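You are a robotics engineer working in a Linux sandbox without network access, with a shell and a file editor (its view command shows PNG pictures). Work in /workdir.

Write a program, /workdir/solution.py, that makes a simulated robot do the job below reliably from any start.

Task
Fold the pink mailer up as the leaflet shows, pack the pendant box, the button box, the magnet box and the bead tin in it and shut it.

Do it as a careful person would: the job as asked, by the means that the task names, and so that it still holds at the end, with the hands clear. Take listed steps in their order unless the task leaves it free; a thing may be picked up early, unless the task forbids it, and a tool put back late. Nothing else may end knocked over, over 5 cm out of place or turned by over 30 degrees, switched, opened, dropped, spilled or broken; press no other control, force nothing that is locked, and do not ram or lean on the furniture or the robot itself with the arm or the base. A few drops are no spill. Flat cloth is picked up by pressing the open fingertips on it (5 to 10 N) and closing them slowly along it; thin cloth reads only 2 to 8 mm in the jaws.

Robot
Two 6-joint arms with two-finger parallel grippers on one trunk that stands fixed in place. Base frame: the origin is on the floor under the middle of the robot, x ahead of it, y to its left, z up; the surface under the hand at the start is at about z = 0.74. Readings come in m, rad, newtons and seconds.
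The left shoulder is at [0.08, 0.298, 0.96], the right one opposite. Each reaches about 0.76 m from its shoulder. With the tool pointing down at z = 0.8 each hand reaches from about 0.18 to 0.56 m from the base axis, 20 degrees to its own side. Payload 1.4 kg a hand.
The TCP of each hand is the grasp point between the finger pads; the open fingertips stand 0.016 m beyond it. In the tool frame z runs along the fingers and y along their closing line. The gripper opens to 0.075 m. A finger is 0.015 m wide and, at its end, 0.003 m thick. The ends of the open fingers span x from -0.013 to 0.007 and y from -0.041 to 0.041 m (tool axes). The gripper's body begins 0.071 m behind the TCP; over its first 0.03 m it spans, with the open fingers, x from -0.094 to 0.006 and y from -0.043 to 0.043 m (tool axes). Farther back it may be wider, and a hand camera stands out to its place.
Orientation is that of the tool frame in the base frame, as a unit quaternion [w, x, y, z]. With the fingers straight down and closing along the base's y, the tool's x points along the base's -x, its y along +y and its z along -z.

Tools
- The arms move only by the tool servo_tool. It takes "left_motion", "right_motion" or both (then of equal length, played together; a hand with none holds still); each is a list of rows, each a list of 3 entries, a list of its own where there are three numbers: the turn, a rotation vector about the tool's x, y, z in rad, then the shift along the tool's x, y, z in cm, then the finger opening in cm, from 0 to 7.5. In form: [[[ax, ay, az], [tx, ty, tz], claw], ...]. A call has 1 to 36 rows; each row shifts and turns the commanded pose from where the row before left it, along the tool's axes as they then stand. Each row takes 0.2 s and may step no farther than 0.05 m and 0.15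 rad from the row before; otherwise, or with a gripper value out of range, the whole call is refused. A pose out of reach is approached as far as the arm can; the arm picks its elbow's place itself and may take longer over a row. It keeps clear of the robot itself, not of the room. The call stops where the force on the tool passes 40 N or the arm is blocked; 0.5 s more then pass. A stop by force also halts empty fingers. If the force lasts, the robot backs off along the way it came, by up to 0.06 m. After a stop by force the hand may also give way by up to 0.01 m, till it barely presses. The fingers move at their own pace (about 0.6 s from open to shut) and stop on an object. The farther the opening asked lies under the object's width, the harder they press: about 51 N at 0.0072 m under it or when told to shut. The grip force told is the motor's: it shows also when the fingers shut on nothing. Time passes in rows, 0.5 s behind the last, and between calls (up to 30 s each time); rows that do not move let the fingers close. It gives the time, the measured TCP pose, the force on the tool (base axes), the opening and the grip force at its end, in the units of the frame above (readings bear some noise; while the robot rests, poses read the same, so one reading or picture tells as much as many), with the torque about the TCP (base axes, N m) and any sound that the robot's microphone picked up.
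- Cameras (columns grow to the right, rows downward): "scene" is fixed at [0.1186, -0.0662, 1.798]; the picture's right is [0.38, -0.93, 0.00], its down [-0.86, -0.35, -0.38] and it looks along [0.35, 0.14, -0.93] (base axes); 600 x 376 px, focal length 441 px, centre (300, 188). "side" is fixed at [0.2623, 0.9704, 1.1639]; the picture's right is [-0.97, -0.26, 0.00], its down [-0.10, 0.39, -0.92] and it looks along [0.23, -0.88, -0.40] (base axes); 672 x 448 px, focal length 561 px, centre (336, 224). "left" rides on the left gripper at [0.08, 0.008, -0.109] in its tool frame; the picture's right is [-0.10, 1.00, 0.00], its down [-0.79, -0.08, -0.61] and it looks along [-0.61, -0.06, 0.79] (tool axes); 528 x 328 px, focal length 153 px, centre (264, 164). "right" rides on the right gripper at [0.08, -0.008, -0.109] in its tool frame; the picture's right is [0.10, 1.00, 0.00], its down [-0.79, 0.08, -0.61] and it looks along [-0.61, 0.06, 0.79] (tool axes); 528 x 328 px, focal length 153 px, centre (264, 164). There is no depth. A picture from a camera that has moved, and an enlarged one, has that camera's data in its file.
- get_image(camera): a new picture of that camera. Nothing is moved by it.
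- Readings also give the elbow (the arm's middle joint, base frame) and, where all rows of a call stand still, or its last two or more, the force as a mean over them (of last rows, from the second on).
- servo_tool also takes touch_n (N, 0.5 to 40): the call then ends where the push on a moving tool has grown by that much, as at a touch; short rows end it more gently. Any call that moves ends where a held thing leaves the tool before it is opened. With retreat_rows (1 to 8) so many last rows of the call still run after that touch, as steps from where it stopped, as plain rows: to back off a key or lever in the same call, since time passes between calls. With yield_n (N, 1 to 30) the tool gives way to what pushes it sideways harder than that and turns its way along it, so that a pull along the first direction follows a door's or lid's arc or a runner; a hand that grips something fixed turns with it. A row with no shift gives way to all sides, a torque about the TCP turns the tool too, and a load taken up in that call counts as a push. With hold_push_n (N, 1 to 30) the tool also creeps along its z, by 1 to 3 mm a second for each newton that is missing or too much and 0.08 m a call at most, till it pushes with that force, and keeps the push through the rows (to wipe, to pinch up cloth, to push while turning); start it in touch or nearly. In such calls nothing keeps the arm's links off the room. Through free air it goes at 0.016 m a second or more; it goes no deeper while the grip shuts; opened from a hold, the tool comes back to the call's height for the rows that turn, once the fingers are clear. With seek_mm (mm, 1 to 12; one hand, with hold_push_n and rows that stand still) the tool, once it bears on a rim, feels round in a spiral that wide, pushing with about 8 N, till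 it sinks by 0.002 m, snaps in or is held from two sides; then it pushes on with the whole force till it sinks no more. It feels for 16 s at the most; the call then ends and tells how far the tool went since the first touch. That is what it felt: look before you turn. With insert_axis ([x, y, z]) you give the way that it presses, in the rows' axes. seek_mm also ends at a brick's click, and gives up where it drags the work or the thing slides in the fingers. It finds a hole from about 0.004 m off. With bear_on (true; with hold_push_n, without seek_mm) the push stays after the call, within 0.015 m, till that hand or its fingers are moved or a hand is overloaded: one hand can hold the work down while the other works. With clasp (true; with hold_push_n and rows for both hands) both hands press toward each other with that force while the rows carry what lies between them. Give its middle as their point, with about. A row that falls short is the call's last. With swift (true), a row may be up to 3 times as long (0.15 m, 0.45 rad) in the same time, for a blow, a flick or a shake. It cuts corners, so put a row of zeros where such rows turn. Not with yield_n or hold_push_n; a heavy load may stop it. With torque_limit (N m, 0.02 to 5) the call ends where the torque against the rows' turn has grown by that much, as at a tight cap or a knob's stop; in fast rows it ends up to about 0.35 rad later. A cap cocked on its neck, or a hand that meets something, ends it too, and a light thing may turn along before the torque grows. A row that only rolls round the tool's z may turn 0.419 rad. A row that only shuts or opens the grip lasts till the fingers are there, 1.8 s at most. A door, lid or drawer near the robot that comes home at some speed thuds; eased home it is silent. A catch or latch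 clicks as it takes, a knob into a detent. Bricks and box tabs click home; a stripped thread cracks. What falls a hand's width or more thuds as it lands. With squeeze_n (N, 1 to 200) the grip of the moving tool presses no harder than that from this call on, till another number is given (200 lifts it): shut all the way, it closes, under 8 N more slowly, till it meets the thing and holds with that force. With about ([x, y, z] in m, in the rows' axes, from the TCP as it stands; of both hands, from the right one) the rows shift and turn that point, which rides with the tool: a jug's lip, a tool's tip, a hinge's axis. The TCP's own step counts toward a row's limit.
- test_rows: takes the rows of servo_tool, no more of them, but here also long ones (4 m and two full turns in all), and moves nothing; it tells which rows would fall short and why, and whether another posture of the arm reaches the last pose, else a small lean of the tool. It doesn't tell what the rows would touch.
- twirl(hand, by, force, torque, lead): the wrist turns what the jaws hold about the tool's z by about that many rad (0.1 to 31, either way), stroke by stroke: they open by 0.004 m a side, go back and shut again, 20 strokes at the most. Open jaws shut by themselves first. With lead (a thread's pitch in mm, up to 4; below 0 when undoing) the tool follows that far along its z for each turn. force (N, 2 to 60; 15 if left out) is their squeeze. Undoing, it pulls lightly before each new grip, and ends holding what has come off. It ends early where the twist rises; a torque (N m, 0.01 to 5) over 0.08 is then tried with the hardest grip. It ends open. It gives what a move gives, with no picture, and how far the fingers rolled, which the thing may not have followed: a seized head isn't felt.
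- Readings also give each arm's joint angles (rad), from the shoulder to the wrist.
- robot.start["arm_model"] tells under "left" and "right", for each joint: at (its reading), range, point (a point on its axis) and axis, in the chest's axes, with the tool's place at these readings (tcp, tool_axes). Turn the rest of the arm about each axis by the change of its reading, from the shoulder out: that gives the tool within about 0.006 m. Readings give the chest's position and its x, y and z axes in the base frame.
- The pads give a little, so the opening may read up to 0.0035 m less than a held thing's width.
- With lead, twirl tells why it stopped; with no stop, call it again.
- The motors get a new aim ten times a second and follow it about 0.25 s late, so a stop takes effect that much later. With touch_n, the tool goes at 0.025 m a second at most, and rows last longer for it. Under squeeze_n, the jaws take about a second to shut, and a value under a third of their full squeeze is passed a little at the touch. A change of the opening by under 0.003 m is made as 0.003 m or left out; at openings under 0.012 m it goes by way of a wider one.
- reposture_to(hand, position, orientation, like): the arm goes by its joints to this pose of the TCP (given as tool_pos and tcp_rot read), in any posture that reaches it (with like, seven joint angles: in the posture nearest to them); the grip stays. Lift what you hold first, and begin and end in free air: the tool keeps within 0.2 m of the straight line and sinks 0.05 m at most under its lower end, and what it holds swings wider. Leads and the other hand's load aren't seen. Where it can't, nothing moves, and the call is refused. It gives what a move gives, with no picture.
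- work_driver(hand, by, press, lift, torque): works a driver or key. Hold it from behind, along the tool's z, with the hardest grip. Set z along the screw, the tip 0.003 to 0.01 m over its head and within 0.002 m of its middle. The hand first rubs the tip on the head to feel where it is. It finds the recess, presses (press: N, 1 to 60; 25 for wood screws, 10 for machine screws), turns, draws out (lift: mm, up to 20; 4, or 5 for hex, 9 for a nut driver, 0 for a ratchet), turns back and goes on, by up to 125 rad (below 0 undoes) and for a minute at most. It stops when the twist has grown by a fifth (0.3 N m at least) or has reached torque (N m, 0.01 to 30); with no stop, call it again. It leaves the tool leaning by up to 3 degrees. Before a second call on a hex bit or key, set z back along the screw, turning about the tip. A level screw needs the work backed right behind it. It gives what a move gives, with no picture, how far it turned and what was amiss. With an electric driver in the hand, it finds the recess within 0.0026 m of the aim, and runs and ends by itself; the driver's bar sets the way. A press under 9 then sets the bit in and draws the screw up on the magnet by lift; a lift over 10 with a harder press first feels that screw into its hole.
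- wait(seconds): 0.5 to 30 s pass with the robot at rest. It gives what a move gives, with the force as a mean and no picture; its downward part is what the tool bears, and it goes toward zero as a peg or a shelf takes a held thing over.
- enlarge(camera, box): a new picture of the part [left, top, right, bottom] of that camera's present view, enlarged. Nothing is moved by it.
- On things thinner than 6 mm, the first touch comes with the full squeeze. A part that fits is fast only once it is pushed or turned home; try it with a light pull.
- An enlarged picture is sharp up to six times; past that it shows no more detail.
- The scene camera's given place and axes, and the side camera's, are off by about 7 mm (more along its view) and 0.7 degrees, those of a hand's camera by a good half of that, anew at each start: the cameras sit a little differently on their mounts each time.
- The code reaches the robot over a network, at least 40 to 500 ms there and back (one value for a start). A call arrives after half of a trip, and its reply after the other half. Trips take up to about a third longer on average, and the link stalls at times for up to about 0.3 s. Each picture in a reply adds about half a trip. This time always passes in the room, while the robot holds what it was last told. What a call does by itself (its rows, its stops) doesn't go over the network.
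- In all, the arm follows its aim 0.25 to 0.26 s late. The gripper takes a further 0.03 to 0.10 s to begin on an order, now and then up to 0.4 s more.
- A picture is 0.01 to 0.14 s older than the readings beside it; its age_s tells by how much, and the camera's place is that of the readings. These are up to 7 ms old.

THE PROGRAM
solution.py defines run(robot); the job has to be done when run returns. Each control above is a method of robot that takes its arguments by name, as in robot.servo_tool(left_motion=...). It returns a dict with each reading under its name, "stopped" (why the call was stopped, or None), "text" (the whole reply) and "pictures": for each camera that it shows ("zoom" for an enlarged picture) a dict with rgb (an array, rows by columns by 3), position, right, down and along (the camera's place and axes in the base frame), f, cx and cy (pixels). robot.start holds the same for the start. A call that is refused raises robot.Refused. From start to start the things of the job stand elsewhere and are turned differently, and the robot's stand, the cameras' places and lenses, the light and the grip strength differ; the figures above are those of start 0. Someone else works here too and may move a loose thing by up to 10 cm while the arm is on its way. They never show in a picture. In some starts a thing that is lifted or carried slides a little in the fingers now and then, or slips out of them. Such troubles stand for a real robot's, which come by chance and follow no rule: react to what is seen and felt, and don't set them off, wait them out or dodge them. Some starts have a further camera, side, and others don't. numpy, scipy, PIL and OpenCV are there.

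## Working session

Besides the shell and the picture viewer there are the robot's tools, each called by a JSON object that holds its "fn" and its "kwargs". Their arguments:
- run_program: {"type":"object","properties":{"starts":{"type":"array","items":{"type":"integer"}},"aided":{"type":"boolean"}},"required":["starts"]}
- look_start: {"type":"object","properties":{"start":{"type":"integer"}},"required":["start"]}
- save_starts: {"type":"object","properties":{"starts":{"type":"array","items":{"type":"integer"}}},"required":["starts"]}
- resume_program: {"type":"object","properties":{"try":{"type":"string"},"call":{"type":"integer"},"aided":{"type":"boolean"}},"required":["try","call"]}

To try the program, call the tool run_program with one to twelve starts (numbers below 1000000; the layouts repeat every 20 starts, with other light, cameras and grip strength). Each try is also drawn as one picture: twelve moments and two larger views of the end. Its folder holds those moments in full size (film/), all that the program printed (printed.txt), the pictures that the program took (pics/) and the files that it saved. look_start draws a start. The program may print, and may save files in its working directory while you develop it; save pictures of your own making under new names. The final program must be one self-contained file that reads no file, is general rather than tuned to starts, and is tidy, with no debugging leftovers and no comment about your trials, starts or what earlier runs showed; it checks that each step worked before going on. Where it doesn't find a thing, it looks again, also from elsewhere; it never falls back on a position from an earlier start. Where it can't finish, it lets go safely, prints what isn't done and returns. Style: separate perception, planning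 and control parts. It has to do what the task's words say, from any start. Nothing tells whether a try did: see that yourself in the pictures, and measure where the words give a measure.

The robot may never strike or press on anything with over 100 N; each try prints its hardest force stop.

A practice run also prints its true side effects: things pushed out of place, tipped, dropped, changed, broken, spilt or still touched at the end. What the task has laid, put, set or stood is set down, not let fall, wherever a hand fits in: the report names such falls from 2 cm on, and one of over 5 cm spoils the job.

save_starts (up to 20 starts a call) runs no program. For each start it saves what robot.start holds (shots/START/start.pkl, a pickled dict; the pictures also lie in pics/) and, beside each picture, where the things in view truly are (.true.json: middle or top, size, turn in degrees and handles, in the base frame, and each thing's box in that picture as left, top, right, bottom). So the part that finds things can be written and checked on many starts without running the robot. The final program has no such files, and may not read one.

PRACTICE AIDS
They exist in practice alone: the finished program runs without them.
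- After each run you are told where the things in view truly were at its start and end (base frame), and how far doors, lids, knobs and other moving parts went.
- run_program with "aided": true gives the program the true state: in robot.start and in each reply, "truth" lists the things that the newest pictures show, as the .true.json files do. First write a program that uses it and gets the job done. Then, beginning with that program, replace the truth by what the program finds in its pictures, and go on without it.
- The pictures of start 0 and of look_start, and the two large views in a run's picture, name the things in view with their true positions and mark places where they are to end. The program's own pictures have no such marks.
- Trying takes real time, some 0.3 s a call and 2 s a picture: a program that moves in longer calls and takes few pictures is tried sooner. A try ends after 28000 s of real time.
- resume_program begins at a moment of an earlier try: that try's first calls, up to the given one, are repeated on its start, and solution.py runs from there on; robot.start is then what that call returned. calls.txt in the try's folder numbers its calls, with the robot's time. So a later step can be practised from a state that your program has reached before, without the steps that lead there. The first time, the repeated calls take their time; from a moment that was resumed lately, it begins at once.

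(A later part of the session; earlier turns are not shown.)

```bash
cd /workdir; cat src/00_head.py src/10_geometry.py
```

```text
"""Fold the pink mailer, pack the four small things in it and shut it."""
import re
from collections import namedtuple

import cv2
import numpy as np
from scipy import linalg, ndimage, optimize
from scipy.spatial.transform import Rotation


# ----------------------------------------------------------------------------
# Geometry. Lengths are in mm and angles in degrees; only class Arms and class
# View deal in the robot's own units.
# ----------------------------------------------------------------------------

HANDS = ("left", "right")
SIDE = {"left": -1, "right": 1}  # the hand's side along the mailer's x
OTHER = {"left": "right", "right": "left"}
UP = np.array([0.0, 0.0, 1.0])
TABLE = 740.0

Pose = namedtuple("Pose", "p R w")  # TCP, tool axes (columns), finger opening


class Failure(Exception):
    """A step that could not be done."""


def vec(*values):
    return np.array(values, float)


def unit(v):
    return np.asarray(v, float) / np.linalg.norm(v)


def sin(a):
    return np.sin(np.radians(a))


def cos(a):
    return np.cos(np.radians(a))


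def tan(a):
    return np.tan(np.radians(a))


def wrap(a, period=360):
    return (a + period / 2) % period - period / 2


def turn(rotvec):
    return Rotation.from_rotvec(np.radians(rotvec)).as_matrix()


def turn_between(Ra, Rb):
    """The rotation vector, in the axes Ra, that takes Ra to Rb."""
    return np.degrees(Rotation.from_matrix(Ra.T @ Rb).as_rotvec())


def axes(z, x):
    """A frame with this z, and its x as near to the given one as may be."""
    z = unit(z)
    x = unit(x - z * (z @ x))
    return np.c_[x, np.cross(z, x), z]


def rigid(R=np.eye(3), p=(0, 0, 0)):
    T = np.eye(4)
    T[:3, :3], T[:3, 3] = R, p
    return T


def apply(T, points):
    return np.asarray(points, float) @ T[:3, :3].T + T[:3, 3]


def between(a, b, share):
    """The pose this share of the way from a to b."""
    return Pose(a.p + share * (b.p - a.p), a.R @ turn(share * turn_between(a.R, b.R)), b.w)


def shifted(pose, by, w=None):
    return Pose(pose.p + by, pose.R, pose.w if w is None else w)


def moved(T, pose):
    return Pose(apply(T, pose.p), T[:3, :3] @ pose.R, pose.w)


def nudge(values, pivot):
    """The transform that turns by values[3:] about the pivot and shifts by values[:3]."""
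    R = turn(values[3:])
    return rigid(R, pivot - R @ pivot + values[:3])


# ---- the arms

FINGERTIP = vec(2, 0, 16)  # in tool axes, fingers shut
WRIST = vec(44, 0, 166.3)  # from the wrist's centre to the TCP, in tool axes
TOOL_DOWN = np.diag([-1.0, 1.0, -1.0])
JOINT_LOW = vec(-147.8, -88, 2, -88, -88, -118)
JOINT_HIGH = vec(147.8, 118, 175, 88, 88, 118)
STIFFNESS = vec(180, 350, 240, 14, 16, 9.5) * 1000  # of the joints, N mm per rad


def shoulder(hand):
    return vec(60, -300 * SIDE[hand], 960)


def joints_for(hand, pose):
    """The joint angles of a pose, and how far (degrees) they are from a limit."""
    wrist = pose.p - pose.R @ WRIST - shoulder(hand)
    base = np.degrees(np.arctan2(wrist[1], wrist[0]))
    local = turn(-base * UP) @ pose.R @ TOOL_DOWN
    pitch, swing, roll = Rotation.from_matrix(local).as_euler("YXZ", degrees=True)
    out = np.hypot(wrist[0], wrist[1]) - 20 + 74 * sin(pitch)
    up = wrist[2] + 74 * cos(pitch)
    upper, fore, span = 264, np.hypot(245, 60), np.hypot(out, up)
    bend = np.degrees(np.arccos(np.clip((span**2 - upper**2 - fore**2) / (2 * upper * fore), -1, 1)))
    lift = np.degrees(np.arctan2(out, up) - np.arctan2(fore * sin(bend), upper + fore * cos(bend)))
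    elbow = bend + np.degrees(np.arctan2(60, 245))
    q = vec(base, lift, elbow, pitch - lift - elbow + 180, swing, roll)
    return q, min((q - JOINT_LOW).min(), (JOINT_HIGH - q).min(), (upper + fore - span) / 2)


def links(hand, q):
    """The frames of the six links, each with its origin on its joint's axis, and the tool's."""
    steps = ((shoulder(hand), q[0] * UP), ((20, 0, 0), (0, q[1], 0)), ((0, 0, 264), (0, q[2], 0)),
             ((-60, 0, 245), (0, q[3] - 180, 0)), ((0, 0, -74), (q[4], 0, 0)), ((0, 0, 0), q[5] * UP))
    frames, T = [], np.eye(4)
    for offset, rotation in steps:
        T = T @ rigid(turn(rotation), offset)
        frames.append(T)
    return frames + [T @ rigid(TOOL_DOWN, TOOL_DOWN @ WRIST)]


def jacobian(hand, q, point):
    """How a point of the tool shifts (mm) and the tool turns (rad) per rad of each joint."""
    spins = [T[:3, axis] for T, axis in zip(links(hand, q), (2, 1, 1, 1, 0, 2))]
    return np.array([np.r_[np.cross(spin, point - T[:3, 3]), spin] for T, spin in zip(links(hand, q), spins)]).T


def misreading(hand, q, errors):
    """From the tool's pose as read to the true one. errors: the shoulder's shift and the joints' offsets."""
    return rigid(p=errors[:3]) @ links(hand, q + errors[3:])[-1] @ np.linalg.inv(links(hand, q)[-1])


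def fingertip(pose, finger=0):
    """The tip of finger +1 or -1 (by the tool's y), or the middle between them."""
    return pose.p + pose.R @ (FINGERTIP + vec(0, finger * pose.w / 2, 0))


def loaded(hand, pose, force, finger=0):
    """What to tell the soft arm, so that it stands at the pose while its fingertip exerts the force."""
    q = joints_for(hand, pose)[0]
    give = jacobian(hand, q, fingertip(pose, finger))[:3].T @ force / STIFFNESS
    free, told = links(hand, q)[-1], links(hand, q + np.degrees(give))[-1]
    return Pose(pose.p + told[:3, 3] - free[:3, 3], told[:3, :3], pose.w)


# ---- the mailer. Its frame: x along the front wall, y toward the lid, z up.

BOARD = 3.0
FRONT, RIM, SIDE_FOLD, EAR_FOLD, WING_FOLD = 51.5, 128.8, 83.2, 79.8, 72.0
TUCK_FOLD, TOP_FOLD, INNER_FOLD, INNER_EDGE = 228.0, 160.3, 167.1, 241.5
WALL = RIM - FRONT

Panel = namedtuple("Panel", "parent fold outward outline")


def make_panels():
    """Each panel's parent, a point of its fold, the way it extends, and its outline when flat."""
    def mirrored(points, sx=1, sy=1):
        return np.array(points, float) * (sx, sy)

    def about_x(half):
        return np.r_[mirrored(half), mirrored(half, sx=-1)[::-1]]

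    def about_y(half):
        return np.r_[mirrored(half), mirrored(half, sy=-1)[::-1]]

    ear = [(80, 55), (123, 55), (127, 59), (127, 110.5), (103, 125), (80, 127)]
    wing = [(72, 223.5), (140, 198.5), (140, 174.5), (127, 160), (116.5, 150), (98, 138.5), (82, 133), (72, 131.5)]
    tuck = [(67.5, TUCK_FOLD), (67.5, 281), (66, 289), (61.6, 295), (55, 299.5), (47.5, 301)]
    panels = {
        "base": Panel(None, None, None, about_x([(SIDE_FOLD, -FRONT), (SIDE_FOLD, FRONT)])),
        "front": Panel("base", (0, -FRONT), (0, -1), about_x([(80.5, -FRONT), (80.5, -RIM)])),
        "back": Panel("base", (0, FRONT), (0, 1), about_x([(80.5, FRONT), (80.5, RIM)])),
        "lid": Panel("back", (0, RIM), (0, 1), about_x([(72.7, RIM), (72.7, TUCK_FOLD)])),
        "tuck": Panel("lid", (0, TUCK_FOLD), (0, 1), about_x(tuck)),
    }
    for hand, s in SIDE.items():
        for name, parent, fold, outline in (
                ("front ear", "front", EAR_FOLD, mirrored(ear, sy=-1)),
                ("back ear", "back", EAR_FOLD, ear),
                ("wing", "lid", WING_FOLD, wing),
                ("outer", "base", SIDE_FOLD, about_y([(SIDE_FOLD, 53), (TOP_FOLD, 53)])),
                ("top", hand + " outer", TOP_FOLD, about_y([(TOP_FOLD, 53), (INNER_FOLD, 49)])),
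                ("inner", hand + " top", INNER_FOLD, about_y([(INNER_FOLD, 48.7), (INNER_EDGE, 46)]))):
            panels[f"{hand} {name}"] = Panel(parent, (s * fold, 0), (s, 0), mirrored(outline, sx=s))
    return panels


PANELS = make_panels()


class Mailer:
    """Where the mailer lies and how far each of its panels is folded."""

    def __init__(self, origin, yaw, folds=None):
        self.origin, self.yaw = vec(*origin), float(yaw)
        self.folds = {name: 0.0 for name in PANELS if name != "base"}
        self.folds.update(folds or {})

    def copy(self):
        return Mailer(self.origin, self.yaw, self.folds)

    def folded(self, folds):
        return Mailer(self.origin, self.yaw, {**self.folds, **folds})

    def frame(self):
        return rigid(turn(self.yaw * UP), self.origin)

    def world(self, point):
        return apply(self.frame(), point)

    def direction(self, v):
        return turn(self.yaw * UP) @ np.asarray(v, float)

    def local(self, point):
        return (np.asarray(point, float) - self.origin) @ turn(self.yaw * UP)

    def panel_frames(self):
        """For each panel, the transform from the flat blank's frame to the world."""
        frames = {"base": self.frame()}
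        for name, (parent, fold, outward, _) in PANELS.items():
            if parent:
                R = turn(vec(outward[1], -outward[0], 0) * self.folds[name])
                pivot = vec(*fold, BOARD / 2)
                frames[name] = frames[parent] @ rigid(R, pivot - R @ pivot)
        return frames

    def tool(self, tip, pointing, camera, w=0.0, finger=0, panel=None):
        """The pose with a fingertip at tip. All is given in the mailer's frame, or as on a panel of the flat blank."""
        R = axes(pointing, vec(*camera))
        pose = Pose(tip - R @ (FINGERTIP + vec(0, finger * w / 2, 0)), R, float(w))
        return moved(self.panel_frames()[panel] if panel else self.frame(), pose)
```

```bash
cd /workdir; cat src/35_plan.py src/40_arms.py src/50_moves.py
```

```text
# ----------------------------------------------------------------------------
# Planning: where a hand has to be, for a mailer in a given state. Places and
# directions are written in the mailer's frame.
# ----------------------------------------------------------------------------

FRONTWARD = (0, -1, 0)


def offset(box, pose, by, w=None):
    return shifted(pose, box.direction(by), w)


def backed(pose, distance, w=None):
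    """The pose drawn back along the fingers."""
    return shifted(pose, -distance * pose.R[:, 2], w)


def at_rest(box, hand):
    s = SIDE[hand]
    return box.tool((s * 250, -20, 170), (-s * 0.1, 0.35, -1), (s, -0.7, 0))


def pinning(box, hand, x, y, lean):
    """Shut fingers on the flat card, leaning toward the hand's own side."""
    return box.tool((x, y, BOARD), (-SIDE[hand] * tan(lean), 0, -1), FRONTWARD)


def on_handle(box, w=0.0, slope=0.0):
    """The left hand astride the creased inner wall, with the blank raised by slope about its right end."""
    pose = box.tool((-216, 24, BOARD / 2), (1, 0, 0), FRONTWARD, w, panel="left inner")
    return moved(nudge(np.r_[0, 0, 0, box.direction((0, slope, 0))], box.world((INNER_EDGE, 0, 0))), pose)


def on_ear(box, wall, angle, bend, w=0.0, lower=None):
    """The right hand astride an ear that is bent against its wall. lower: the gap to the finger beneath."""
    side, skew, y = (1, 15, 88) if wall == "back" else (-1, 28, 98)
    ear = f"right {wall} ear"
    tip = (101, side * y, BOARD / 2 + (0 if lower is None else w / 2 - lower))
    return box.folded({wall: angle, ear: bend}).tool(tip, (-cos(skew), -side * sin(skew), 0), FRONTWARD, w, panel=ear)


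def behind_back_wall(box, a):
    """The right hand's shut fingers behind the lid, and from 130 degrees on behind the wall itself. Also the lever."""
    r = np.interp(a, (100, 118, 132), (198, 150, 66))
    gap = max(4.5, 27 * cos(a) + 6 * sin(a))
    tip = (np.interp(a, (70, 100), (30, -10)), FRONT + r * cos(a) + gap * sin(a), max(BOARD / 2 + r * sin(a) - gap * cos(a), 10))
    return box.tool(tip, (np.interp(a, (100, 135), (-1, -0.6)), np.interp(a, (90, 125, 145), (0.25, -0.35, -0.25)), -0.7), FRONTWARD), r


def before_front_wall(box, a, tilt=30.0):
    """The right hand's shut fingers against the front wall: its edge rides up their flank, then their tip pushes."""
    if a < 90 - tilt:
        y, z = -FRONT - WALL * cos(a) + 22 * sin(tilt) - 8 * cos(tilt), WALL * sin(a) - 22 * cos(tilt) - 8 * sin(tilt)
    else:
        r = np.interp(a, (70, 100), (56, 65))
        y, z = -FRONT - r * cos(a) - 4.5 * sin(a), BOARD / 2 + r * sin(a) - 4.5 * cos(a)
    return box.tool((-45, y, max(z, 8)), (-0.25, tan(tilt), -1), (1, 0, 0))


def on_front_wall(box, hand, w=0.0, a=88.0, x=62.0, lean=30.0):
    """A hand astride the upright front wall."""
    s = SIDE[hand]
    return box.folded({"front": a}).tool((s * x, -RIM + 34, BOARD / 2), (-s * sin(lean), cos(lean), 0), (s, 0, 0), w, panel="front")


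def ear_point(box, hand, wall, a, gap, height):
    """A point just outside an ear that is folded by a, in the mailer's frame."""
    ear = f"{hand} {wall} ear"
    flat = (SIDE[hand] * (EAR_FOLD + 35), (FRONT + height) * (1 if wall == "back" else -1), BOARD / 2 - gap)
    return box.local(apply(box.folded({ear: a}).panel_frames()[ear], flat))


def under_wing(box, hand, a, gap=6.0):
    """Shut fingers that come in from the side, below the lid's wing, to start a back ear."""
    s, swing = SIDE[hand], np.interp(a, (0, 50, 100), (0, 12, 35))
    return box.tool(ear_point(box, hand, "back", a, gap, 14), (-s * cos(swing), sin(swing), -tan(45)), (-s * sin(swing), -cos(swing), 0))


def outside_ear(box, hand, wall, a, gap=0.0):
    """Shut fingers that come from above and push an ear round."""
    s = SIDE[hand]
    forward = 24 if wall == "back" else np.interp(a, (0, 140), (14, -4))
    tip = ear_point(box, hand, wall, a, gap + np.interp(a, (0, 90, 150), (5, 7, 5)), 13 if wall == "back" else 18)
    return box.tool(tip, (-s * tan(38), tan(forward), -1), (s, 0, 0))


def with_side(box, hand, outer, fold):
    """The mailer with an outer wall raised, and the two folds above it bent by fold in all."""
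    top = np.interp(fold, (0, 100, 180), (0, 25, 90))
    return box.folded({hand + " outer": outer, hand + " top": top, hand + " inner": fold - top})


def on_inner(box, hand, outer, fold, w=0.0):
    """A hand astride the free edge of an inner wall."""
    s = SIDE[hand]
    return with_side(box, hand, outer, fold).tool((s * 216, -12, BOARD / 2), (-s, 0.36, 0), FRONTWARD, w, panel=hand + " inner")


def scooping(box, hand, outer):
    """An open hand with one fingertip on the outer wall. The other finger turns the inner wall over."""
    s = SIDE[hand]
    lean, forward, w = (np.interp(outer, (45, 90), values) for values in ((58, 27), (10, 26), (62, 67)))
    tip = (s * (SIDE_FOLD + 56 * cos(outer) + 3 * sin(outer)), -10, BOARD / 2 + 56 * sin(outer) - 3 * cos(outer))
    return box.tool(tip, (-s * tan(lean), tan(forward) / cos(lean), -1), FRONTWARD, w, -s)


def squeezing(box, hand, fold):
    """One finger on the upright outer wall, the other on the inner wall as that comes down."""
    s, lean = SIDE[hand], np.interp(fold, (90, 110, 180), (25, 22, 0))
    flat = (s * (INNER_FOLD + 54), -6, -np.interp(fold, (90, 160), (2.5, 0)))
    tip = box.local(apply(with_side(box, hand, 90, fold).panel_frames()[hand + " inner"], flat))
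    return box.tool(tip, (-s * tan(lean), tan(26), -1), FRONTWARD, (SIDE_FOLD + 2 - s * tip[0]) / cos(lean), s)


def on_side_wall(box, hand, w=0.0, y=-8.0, forward=26.0):
    """A hand astride a finished side wall."""
    return box.tool((SIDE[hand] * EAR_FOLD, y, 38), (0, tan(forward), -1), FRONTWARD, w)


# ----------------------------------------------------------------------------
# Control
# ----------------------------------------------------------------------------

ROW_TIME, ROW_SHIFT, ROW_TURN, CALL_ROWS = 0.2, 48.0, 8.3, 36


class Arms:
    """Moves the hands through poses. These are true poses, as far as the arms' errors are known."""

    def __init__(self, robot):
        self.robot, self.reading = robot, robot.start
        self.errors = {hand: np.zeros(9) for hand in HANDS}
        self.told = {hand: self.as_read(hand) for hand in HANDS}

    def call(self, name, **arguments):
        reply = getattr(self.robot, name)(**arguments)
        if "left_tool_pos" in reply:
            self.reading = reply
        return reply

    def as_read(self, hand):
        w, x, y, z = self.reading[hand + "_tcp_rot"]
        return Pose(1000 * vec(*self.reading[hand + "_tool_pos"]), Rotation.from_quat([x, y, z, w]).as_matrix(),
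                    1000 * self.reading[hand + "_grip_width"])

    def to_true(self, hand, pose):
        return moved(misreading(hand, joints_for(hand, pose)[0], self.errors[hand]), pose)

    def to_told(self, hand, pose):
        errors = self.errors[hand]
        q = joints_for(hand, shifted(pose, -errors[:3]))[0] - errors[3:]
        return moved(np.linalg.inv(misreading(hand, q, errors)), pose)

    def pose(self, hand):
        return self.to_true(hand, self.as_read(hand))

    def aim(self, hand):
        return self.to_true(hand, self.told[hand])

    def tip(self, hand, finger=0):
        return fingertip(self.pose(hand), finger)

    def force(self, hand):
        return vec(*self.reading[hand + "_contact_force"])

    def lag(self, hand):
        """From where the fingertip is to where it was told to be."""
        return fingertip(self.aim(hand)) - self.tip(hand)

    def wait(self, seconds):
        self.call("wait", seconds=seconds)

    def move(self, ways, speed=200.0, spin=40.0, **options):
        """Takes each hand through its list of poses, in step. Gives the reason of a stop, or None."""
        rows = {hand: [self.told[hand]] for hand in ways}
        for i in range(max(map(len, ways.values()))):
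            legs = {hand: (rows[hand][-1], self.to_told(hand, way[min(i, len(way) - 1)])) for hand, way in ways.items()}
            count = max(max(np.linalg.norm(b.p - a.p) / min(speed * ROW_TIME, ROW_SHIFT),
                            np.linalg.norm(turn_between(a.R, b.R)) / min(spin * ROW_TIME, ROW_TURN))
                        for a, b in legs.values())
            count = max(1, int(np.ceil(count - 1e-6)))
            for hand, (a, b) in legs.items():
                rows[hand] += [between(a, b, (k + 1) / count) for k in range(count)]
        for first in range(0, len(rows[hand]) - 1, CALL_ROWS):
            stopped = self.play({hand: poses[first:first + CALL_ROWS + 1] for hand, poses in rows.items()}, options)
            if stopped:
                return stopped
        return None

    def play(self, rows, options):
        motions = {hand + "_motion": [[np.radians(turn_between(a.R, b.R)).tolist(), (a.R.T @ (b.p - a.p) / 10).tolist(),
                                       float(np.clip(b.w / 10, 0, 7.5))] for a, b in zip(poses, poses[1:])]
                   for hand, poses in rows.items()}
        reply = self.call("servo_tool", **motions, **options)
        short = re.search(r"hand out of reach.*", reply["text"])
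        stopped = reply["stopped"] or (short and short.group(0))
        row = re.search(r"row (\d+)", stopped or "")
        for hand, poses in rows.items():
            last = min(int(row.group(1)), len(poses) - 1) if row else len(poses) - 1
            a, b, now = poses[last - 1], poses[last], self.as_read(hand)
            step = b.p - a.p
            if "now the measured one" in (stopped or "") or hand + " hand out of reach" in reply["text"]:
                self.told[hand] = now._replace(w=b.w)
            elif stopped and step @ step > 1e-6:
                self.told[hand] = b._replace(p=a.p + step * ((now.p - a.p) @ step) / (step @ step))
            else:
                self.told[hand] = b
        return stopped

    def go(self, hand, *poses, **options):
        return self.move({hand: list(poses)}, **options)

    def shift(self, hand, by, w=None, **options):
        return self.go(hand, shifted(self.aim(hand), by, w), **options)

    def settle(self, hand, pose, finger=0, rounds=2, limit=12.0):
        """Adds to the command what the arm gives under its load, so that the fingertip gets to the pose."""
        for _ in range(rounds):
            miss = fingertip(pose, finger) - self.tip(hand, finger)
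            if np.linalg.norm(miss) < 1.5:
                break
            self.shift(hand, miss * min(1.0, limit / np.linalg.norm(miss)), speed=60)


class Moves:
    """The moves that several steps share. Places and directions are given in the mailer's frame."""

    def __init__(self, robot):
        self.arms = Arms(robot)
        self.eyes = Eyes(self.arms)
        self.box = None

    def exerting(self, hand, pose, force, finger=0):
        return loaded(hand, pose, self.box.direction(force), finger)

    def rest(self, *hands):
        self.arms.move({hand: [at_rest(self.box, hand)] for hand in hands or HANDS})

    def look(self, **spread):
        self.box = self.eyes.follow(self.box, {name.replace("_", " "): value for name, value in spread.items()})

    def pin(self, hand, x, y, lean, force=24, above=80):
        """Presses the card to the table with shut fingers."""
        pose = pinning(self.box, hand, x, y, lean)
        self.arms.go(hand, shifted(pose, above * UP), shifted(pose, 12 * UP))
        self.arms.go(hand, pose, loaded(hand, pose, -force * UP), speed=60)
        say(self, "pin", hand)

    def grip(self, hand, pose, w=44.0, depth=50.0):
        """Comes in along the open fingers and shuts them."""
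        self.arms.go(hand, shifted(backed(pose, depth + 5, w), 40 * UP), backed(pose, depth, w), backed(pose, 0, w))
        self.arms.go(hand, pose)
        say(self, "gripped", hand)

    def let_go(self, hand, w=36.0, depth=45.0):
        pose = self.arms.pose(hand)
        self.arms.go(hand, backed(pose, 0, w))
        self.arms.go(hand, backed(pose, depth, w), shifted(backed(pose, depth + 5, w), 45 * UP))

    def lift_off(self, *hands, height=110):
        poses = {hand: self.arms.pose(hand)._replace(w=self.arms.aim(hand).w) for hand in hands}
        self.arms.move({hand: [shifted(pose, 3 * UP), shifted(pose, height * UP)] for hand, pose in poses.items()})

    def slide(self, origin, yaw, spots, press=6.0):
        """Drags the mailer to a new place with a fingertip of each hand."""
        arms, start = self.arms, self.box
        swing = wrap(yaw - start.yaw)
        steps = 2 + int(max(abs(swing) / 12, np.linalg.norm(origin - start.origin) / 45))
        stages = [Mailer(start.origin + share * (origin - start.origin), start.yaw + share * swing, start.folds)
                  for share in np.linspace(0, 1, steps)]
        ways = {hand: [Pose(stage.world((*spots[hand], BOARD)), axes((0.1, 0.33 * s, -1), (-1, 0, 0)), 0.0) for stage in stages]
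                for hand, s in SIDE.items()}
        ways = {hand: [shifted(pose, -pose.R @ FINGERTIP) for pose in way] for hand, way in ways.items()}
        arms.move({hand: [shifted(way[0], 100 * UP), shifted(way[0], 12 * UP)] for hand, way in ways.items()})
        arms.move({hand: [loaded(hand, way[0], -press / 2 * UP)] for hand, way in ways.items()}, speed=50)
        say(self, "slide down", *HANDS)
        bias = {hand: -1.5 * UP for hand in HANDS}
        for k in list(range(1, steps)) + [steps - 1] * 2:
            misses = {hand: (fingertip(way[k]) - arms.tip(hand)) * (1, 1, 0) for hand, way in ways.items()}
            if k == steps - 1 and max(map(np.linalg.norm, misses.values())) < 4:
                break
            poses = {}
            for hand, way in ways.items():
                bias[hand] = bias[hand] + np.clip((arms.force(hand)[2] - press - 2) / 3.5, -2, 2) * UP
                poses[hand] = [loaded(hand, shifted(way[k], bias[hand] + 2 * UP), press * (0.7 * unit(way[k].p - way[k - 1].p) - UP))]
            arms.move(poses, speed=100)
            for hand, way in ways.items():
                bias[hand] = bias[hand] + np.clip(0.7 * (fingertip(way[k]) - arms.tip(hand)), -10, 10) * (1, 1, 0)
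            self.box = stages[k]
            say(self, "slid", *HANDS)
        self.box = stages[-1]
        self.lift_off(*HANDS)
```

```bash
cd /workdir; cat src/60_fold.py src/80_job.py dev/main.py dev/x3.py
```

```text
class Folding(Moves):
    """Steps 1 to 5 of the leaflet."""

    def crease_side(self, hand, y, forward=0.0, goal=95.0, push=8.0, w=50.0):
        """Lifts the flat inner wall by the friction of one finger's pad against its edge, and so creases its fold."""
        arms, s, radius = self.arms, SIDE[hand], 77.5
        finger = -s

        def at(out, up, inward=0.0, upward=0.0, lean=12.0):
            pose = self.box.tool((s * out, y, up), (-s * tan(lean), tan(forward), -1), FRONTWARD, w, finger)
            return self.exerting(hand, pose, (-s * inward, 0, upward), finger)

        arms.go(hand, at(INNER_EDGE + 14, 100), at(INNER_EDGE + 14, 10))
        arms.go(hand, at(INNER_EDGE + 12, 0), at(INNER_EDGE + 12, 0, 0, -8), speed=50)
        table = self.box.local(arms.tip(hand, finger))[2]
        say(self, "table %.1f" % table, (hand, finger))
        arms.go(hand, at(INNER_EDGE + 10, table, 2, -3), at(INNER_EDGE - 2, table, 3, -3), at(INNER_EDGE - 2, table, 6, -4), speed=50)
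        edge = s * self.box.local(arms.tip(hand, finger))[0]
        say(self, "edge %.1f" % edge, (hand, finger))

        def lifted(a):
            along, across = push * np.interp(a, (0, 40, 90), (1, 0.8, 0.4)), 1.8 * min(1, a / 20)
            return at(edge - radius * (1 - cos(a)), table + radius * sin(a),
                      along * cos(a) + across * sin(a), across * cos(a) - along * sin(a), 12 + min(a / 4, 16))

        arms.go(hand, at(edge, table, 0.8 * push, -5), at(edge, table, push, -2), *[lifted(a) for a in (2, 5, 10, 20, 30)], speed=70)
        say(self, "lift 30", (hand, finger))
        arms.go(hand, *[lifted(a) for a in np.linspace(40, goal, 6)], speed=80)
        arms.wait(2)
        say(self, "creased", (hand, finger))
        arms.go(hand, at(225, 85, lean=24), at(255, 130, lean=20))
        self.box.folds.update({hand + " top": 7, hand + " inner": 31})

    def carry(self, x):
        self.box = Mailer((x, 0, TABLE), -90, self.box.folds)
        self.arms.go("left", on_handle(self.box), speed=100)
        say(self, "carried", "left")

    def crease_by_ear(self, wall, goal, bend=45.0, slope=17.0):
        """The left hand lifts the blank, so that the right one can pinch an ear and turn the wall up by it."""
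        arms, box = self.arms, self.box
        ready = offset(box, on_ear(box, wall, 0, bend, 50, 6), (6, 0, 0))
        aside = offset(box, ready, (50, 0, 8))
        arms.move({"left": [on_handle(box), on_handle(box, 0, slope)], "right": [shifted(aside, 110 * UP), shifted(aside, 60 * UP)]})
        tipped(self, slope)
        arms.go("right", aside, ready, speed=100)
        say(self, "astride", "left", "right")
        moving(self, wall)
        tipped(self, 0)
        arms.move({"left": [on_handle(box)], "right": [on_ear(box, wall, 0, bend, 50, 2)]}, speed=120)
        arms.go("right", *[on_ear(box, wall, 0, bend, w, 2) for w in (40, 30, 20, 10)], on_ear(box, wall, 0, bend))
        arms.wait(0.5)
        say(self, "ear held", "left", "right")
        arms.go("right", *[shifted(on_ear(box, wall, a, bend), -UP) for a in np.linspace(0, goal, 9)[1:]], speed=100)
        arms.wait(3)
        say(self, wall + " creased", "left", "right")
        rest = (goal - 15) * 0.62
        arms.go("right", on_ear(box, wall, rest + 15, bend), on_ear(box, wall, rest + 4, bend - 12), speed=100)
        self.let_go("right", depth=38)
        box.folds.update({wall: rest - 3, f"right {wall} ear": 0.7 * (bend - 15)})
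        moving(self)

    def raise_back(self, goal=144.0):
        arms, box = self.arms, self.box

        def at(a, torque=0.0):
            pose, lever = behind_back_wall(box, a)
            return self.exerting("right", pose, torque / lever * vec(0, -sin(a), cos(a)))

        start = box.folds["back"]
        self.pin("left", -145, 0, 28)
        under = at(start - 8)
        arms.go("right", offset(box, under, (150, -60, 50)), offset(box, under, (120, 0, 0)), under)
        moving(self, "back")
        arms.go("right", *[at(a, 250) for a in (start + 5, 45, 60, 70, 80, 90, 100, 110, 118, 125, 132)], speed=120)
        say(self, "back 132", "right")
        arms.go("right", at(140, 350), at(goal, 600), speed=50)
        say(self, "back", "right")
        arms.settle("right", at(goal))
        arms.wait(4)
        say(self, "dwelt", "right", "left")
        arms.go("right", *[at(a) for a in (132, 125, 118, 105, 90, 75)], offset(box, at(75), (200, 0, 0)))
        box.folds.update({"back": 85, "right back ear": 0})
        moving(self)
        self.lift_off("left")
        self.rest()

    def raise_front(self, goal=146.0):
        arms, box = self.arms, self.box

        def at(a, force=0.0):
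            return self.exerting("right", before_front_wall(box, a), force * vec(0, sin(a), cos(a)))

        start = box.folds["front"]
        self.pin("left", -145, 0, 28)
        arms.go("right", offset(box, at(start), (0, -10, 100)), offset(box, at(start), (0, -18, 25)), offset(box, at(start), (0, -14, 0)))
        moving(self, "front")
        for angles in (np.linspace(start, 70, 4), (80, 90, 105, 120, 132)):
            arms.go("right", *[at(a, 4) for a in angles], speed=80)
            say(self, "front %d" % angles[-1], "right")
        arms.go("right", at(140, 5), at(goal, 9), speed=50)
        say(self, "front", "right")
        arms.settle("right", at(goal))
        arms.wait(4)
        say(self, "dwelt", "right", "left")
        arms.go("right", *[at(a) for a in (130, 110, 90, 75)], offset(box, at(75), (0, -10, 80)))
        box.folds.update({"front": 85, "right front ear": 0})
        moving(self)
        self.lift_off("left")
        self.rest()

    def push_round(self, hand, pose_at, angles, force=2.0, dwell=4.0):
        """Takes a fingertip along an arc against a fold, and stays at its end while the fold takes a set."""
        arms = self.arms
        along = [unit(fingertip(pose_at(a + 1)) - fingertip(pose_at(a))) for a in angles]
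        arms.go(hand, *[loaded(hand, pose_at(a), force * way) for a, way in zip(angles, along)], speed=70)
        say(self, "pushed to %d" % angles[-1], hand)
        arms.settle(hand, pose_at(angles[-1]))
        arms.wait(dwell)
        say(self, "dwelt", hand, OTHER[hand])

    def start_back_ear(self, hand, goal=105.0):
        arms, box, s = self.arms, self.box, SIDE[hand]
        start = box.folds[hand + " back ear"]
        behind = under_wing(box, hand, start, 22)
        arms.go(hand, offset(box, behind, (s * 65, 0, 100)), offset(box, behind, (s * 60, 0, 20)), behind)
        moving(self, hand + " back ear")
        self.push_round(hand, lambda a: under_wing(box, hand, a), np.linspace(start, goal, 7), dwell=2)
        clear = under_wing(box, hand, 45, 12)
        arms.go(hand, under_wing(box, hand, 75), clear, offset(box, clear, (s * 45, 0, 25)), offset(box, clear, (s * 60, -20, 80)))
        box.folds[hand + " back ear"] = 56
        moving(self)

    def fold_ear(self, hand, wall, goal=150.0):
        arms, box, s = self.arms, self.box, SIDE[hand]
        ear = f"{hand} {wall} ear"
        start = box.folds[ear]
        ready = outside_ear(box, hand, wall, start, 13)
        arms.go(hand, offset(box, backed(ready, 80), (0, 0, 30)), backed(ready, 70), ready)
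        moving(self, ear)
        self.push_round(hand, lambda a: outside_ear(box, hand, wall, a), np.linspace(start, goal, 2 + int((goal - start) / 18)))
        clear = outside_ear(box, hand, wall, 85, 10)
        arms.go(hand, *[outside_ear(box, hand, wall, a) for a in (130, 110, 95)], clear, backed(clear, 80), speed=120)
        box.folds[ear] = 89
        moving(self)

    def hold(self, hand):
        """Takes the mailer by a finished side wall, or else by the front wall."""
        box = self.box
        self.held = on_side_wall(box, hand, 0, 12, 46) if box.folds[hand + " inner"] > 80 else on_front_wall(box, hand)
        self.grip(hand, self.held)

    def against_hold(self, hand, poses, forces, finger=0, **options):
        """Takes a hand through poses in which it exerts these forces, while the other hand bears them."""
        forces = np.broadcast_to(forces, (len(poses), 3))
        return self.arms.move({hand: [self.exerting(hand, pose, force, finger) for pose, force in zip(poses, forces)],
                               OTHER[hand]: [self.exerting(OTHER[hand], self.held, -force) for force in forces]}, **options)

    def fold_ears(self, hand):
        self.hold(OTHER[hand])
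        self.start_back_ear(hand)
        self.fold_ear(hand, "back")
        self.fold_ear(hand, "front")
        self.let_go(OTHER[hand])
        self.rest()

    def crease_outer(self, hand, goal=78.0):
        """Turns the outer wall up by the creased inner one."""
        arms, box, s = self.arms, self.box, SIDE[hand]
        fold = box.folds[hand + " top"] + box.folds[hand + " inner"]
        self.grip(hand, on_inner(box, hand, 0, fold))
        moving(self, hand + " outer")
        angles = np.linspace(0, goal, 8)[1:]
        self.against_hold(hand, [on_inner(box, hand, a, 34 - a / 6) for a in angles], [1.5 * vec(-s * sin(a), 0, cos(a)) for a in angles], speed=120)
        arms.wait(3)
        say(self, "outer creased", hand, OTHER[hand])
        self.against_hold(hand, [on_inner(box, hand, a, 34 - a / 6) for a in (66, 55, 44)], (0, 0, 0), speed=120)
        self.let_go(hand, depth=35)
        say(self, "let go", hand)
        box.folds.update(with_side(box, hand, 41, 27).folds)
        moving(self)

    def roll_side(self, hand):
        """Raises the outer wall, turns the inner one over the ears, and squeezes the two together."""
        arms, box, s = self.arms, self.box, SIDE[hand]
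        self.hold(OTHER[hand])
        self.crease_outer(hand)
        ready = offset(box, scooping(box, hand, 42), (s * 100, 0, 0))
        arms.go(hand, offset(box, ready, (0, 0, 60)), ready)
        moving(self, hand + " outer")
        self.against_hold(hand, [scooping(box, hand, 42)], (-s * 1.5, 0, 0), -s, speed=100)
        say(self, "scoop", (hand, -s), OTHER[hand])
        self.against_hold(hand, [scooping(box, hand, a) for a in (52, 62, 72, 81, 90)], [(-s * f, 0, 0) for f in (2, 2.5, 3, 3.5, 4)], -s, speed=70)
        say(self, "scooped", (hand, -s), OTHER[hand])
        for folds in ((95, 105, 120, 135), (150, 160, 170, 180)):
            self.against_hold(hand, [squeezing(box, hand, fold) for fold in folds], (-s * 3, 0, 0), -s, speed=70)
            say(self, "roll", (hand, -s), OTHER[hand])
        snap(self, (0, 0, 50), 350, "scene")
        self.against_hold(hand, [squeezing(box, hand, 180)._replace(w=0.0)], (-s * 3, 0, 0), -s)
        say(self, "squeezed", hand)
        box.folds.update(with_side(box, hand, 90, 180).folds)
        self.let_go(OTHER[hand])
        self.rest(OTHER[hand])
        self.let_go(hand, depth=55)
        say(self, "let go", hand)
        moving(self)
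        self.rest(hand)


class Job(Folding):
    def survey(self):
        """Looks at the flat blank from several postures, which shows the errors of arms and cameras."""
        stations = ((330, 300, 170, 5, 0, 0), (420, 250, 90, 35, 10, 0), (300, 130, 110, 5, 25, 70), (450, 130, 120, 15, 0, 80),
                    (320, 200, 70, 20, 15, 20))
        for x, y, z, lean, forward, roll in stations:
            poses = {}
            for hand, s in SIDE.items():
                R = axes((tan(forward), s * tan(lean), -1), (-cos(roll), -s * sin(roll), 0))
                poses[hand] = [Pose(vec(x, -s * y, TABLE + z), R, 75.0)]
            self.arms.move(poses)
            self.box = self.eyes.find_flat(self.box)
def run(robot):
    job,at=begin(robot)
    flat={'left':(-148,-35),'right':(148,-35)}
    def cal():
        job.survey(); log(job.arms.errors)
    def mid(x,flat_=False):
        def f():
            job.slide(vec(x,0,740),-90,flat); job.rest()
            if flat_: job.box=job.eyes.find_flat(job.box)
            else: job.look()
        return f
    def crease():
        job.pin('right',20,22,16); job.crease_side('left',22); job.lift_off('right'); job.rest(); job.look(left_top=3,left_inner=12,left_outer=3)
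    H=dict(left_top=2,left_inner=8)
    def backear():
        job.grip('left',on_handle(job.box)); job.crease_by_ear('back',65); job.carry(345); job.let_go('left'); job.rest(); job.look(back=10,right_back_ear=10,**H)
    def back(): job.raise_back(); job.look(back=6,lid=4,tuck=4,**H)
    def frontear(): job.grip('left',on_handle(job.box)); job.carry(445); job.crease_by_ear('front',66); job.let_go('left'); job.rest(); job.look(front=10,back=3,right_front_ear=10,**H)
    def front(): job.raise_front(); job.look(front=6,back=4,lid=2,**H)
    def ears(h):
        def f(): job.fold_ears(h); job.look(front=3,back=3,**{h+' front ear':10,h+' back ear':10},**(H if h=='left' else {}))
        return f
    def side(h):
        def f(): job.roll_side(h); job.look(front=3,back=3,**{h+' outer':5})
        return f
    def rcrease(): job.hold('left'); job.crease_side('right',-25,10); job.let_go('left'); job.rest(); job.look(right_inner=10,right_top=2,right_outer=3)
    stages(job,at,[('cal',cal),('place',mid(335,True)),('crease',crease),('back',backear),('back2',back),('front',frontear),('front2',front),('lears',ears('left')),('lside',side('left')),('rears',ears('right')),('rcrease',rcrease),('rside',side('right'))])
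def run(robot):
    job,at=begin(robot)
    flat={'left':(-148,-35),'right':(148,-35)}
    def cal():
        job.survey(); log(job.arms.errors)
    def mid(x,flat_=False):
        def f():
            job.slide(vec(x,0,740),-90,flat); job.rest()
            if flat_: job.box=job.eyes.find_flat(job.box)
            else: job.look()
        return f
    def crease():
        job.pin('right',20,22,16); job.crease_side('left',22); job.lift_off('right'); job.rest(); job.look(left_top=3,left_inner=12,left_outer=3)
    H=dict(left_top=2,left_inner=8)
    def backear():
        job.grip('left',on_handle(job.box)); job.crease_by_ear('back',65); job.carry(345); job.let_go('left'); job.rest(); job.look(back=10,right_back_ear=10,**H)
    def back(): job.raise_back(); job.look(back=6,lid=4,tuck=4,**H)
    def frontear(): job.grip('left',on_handle(job.box)); job.carry(445); job.crease_by_ear('front',66); job.let_go('left'); job.rest(); job.look(front=10,back=3,right_front_ear=10,**H)
    def front(): job.raise_front(); job.look(front=6,back=4,lid=2,**H)
    def ears(h):
        def f(): job.fold_ears(h); job.look(front=3,back=3,**{h+' front ear':10,h+' back ear':10},**(H if h=='left' else {}))
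        return f
    def side(h):
        def f(): job.roll_side(h); job.look(front=3,back=3,**{h+' outer':5})
        return f
    def rcrease(): job.hold('left'); job.crease_side('right',-25,10); job.let_go('left'); job.rest(); job.look(right_inner=10,right_top=2,right_outer=3)
    hand='left'; s=-1
    def pre():
        self=job; arms,box=job.arms,job.box
        self.hold(OTHER[hand])
        self.crease_outer(hand)
        ready = offset(box, scooping(box, hand, 42), (s * 100, 0, 0))
        arms.go(hand, offset(box, ready, (0, 0, 60)), ready)
        self.against_hold(hand, [scooping(box, hand, 42)], (-s * 1.5, 0, 0), -s, speed=100)
        self.against_hold(hand, [scooping(box, hand, a) for a in (52, 62, 72, 81, 90)], [(-s * f, 0, 0) for f in (2, 2.5, 3, 3.5, 4)], -s, speed=70)
        self.against_hold(hand, [squeezing(box, hand, fold) for fold in (95,105,120,135,150)], (-s * 3, 0, 0), -s, speed=70)
        say(self, "roll", (hand, -s), OTHER[hand])
    def test():
        self=job; arms,box=job.arms,job.box; job.held=on_front_wall(box,'right')
        P=lambda z,w:box.tool((-79.8,22,z),(0,tan(38),-1),FRONTWARD,w)
        self.against_hold(hand,[P(32,37)],(2,0,0),speed=60); say(self,'upright',hand)
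        for w in (22,15,12):
            self.against_hold(hand,[P(30,w)],(2,0,0),speed=60)
        say(self,'closed',hand)
        for z in (26,22,18):
            arms.go(hand,job.exerting(hand,P(z,12),(2,0,-2)),speed=30); say(self,'z %d'%z,hand)
        z=box.local(arms.tip(hand))[2]
        for f in (12,20,28,35):
            arms.go(hand,job.exerting(hand,P(z-1,12),(2,0,-f)),speed=30); arms.wait(1); arms.call('get_image',camera='right'); say(self,'push %d'%f,hand)
            log(arms.robot.folds().get('left top'),arms.robot.folds().get('left inner'))
        snap(self,(-80,0,50),200)
        arms.go(hand,job.exerting(hand,P(z-1,0),(2,0,-30)),speed=30); arms.wait(1); arms.call('get_image',camera='right'); say(self,'squeeze',hand)
        arms.go(hand,P(z+3,0),speed=30); arms.call('get_image',camera='right'); say(self,'eased',hand)
        arms.go(hand,P(z+3,50),speed=30); arms.wait(2); arms.call('get_image',camera='right'); say(self,'open',hand)
    stages(job,at,[('lside',pre),('sq',test)])
```

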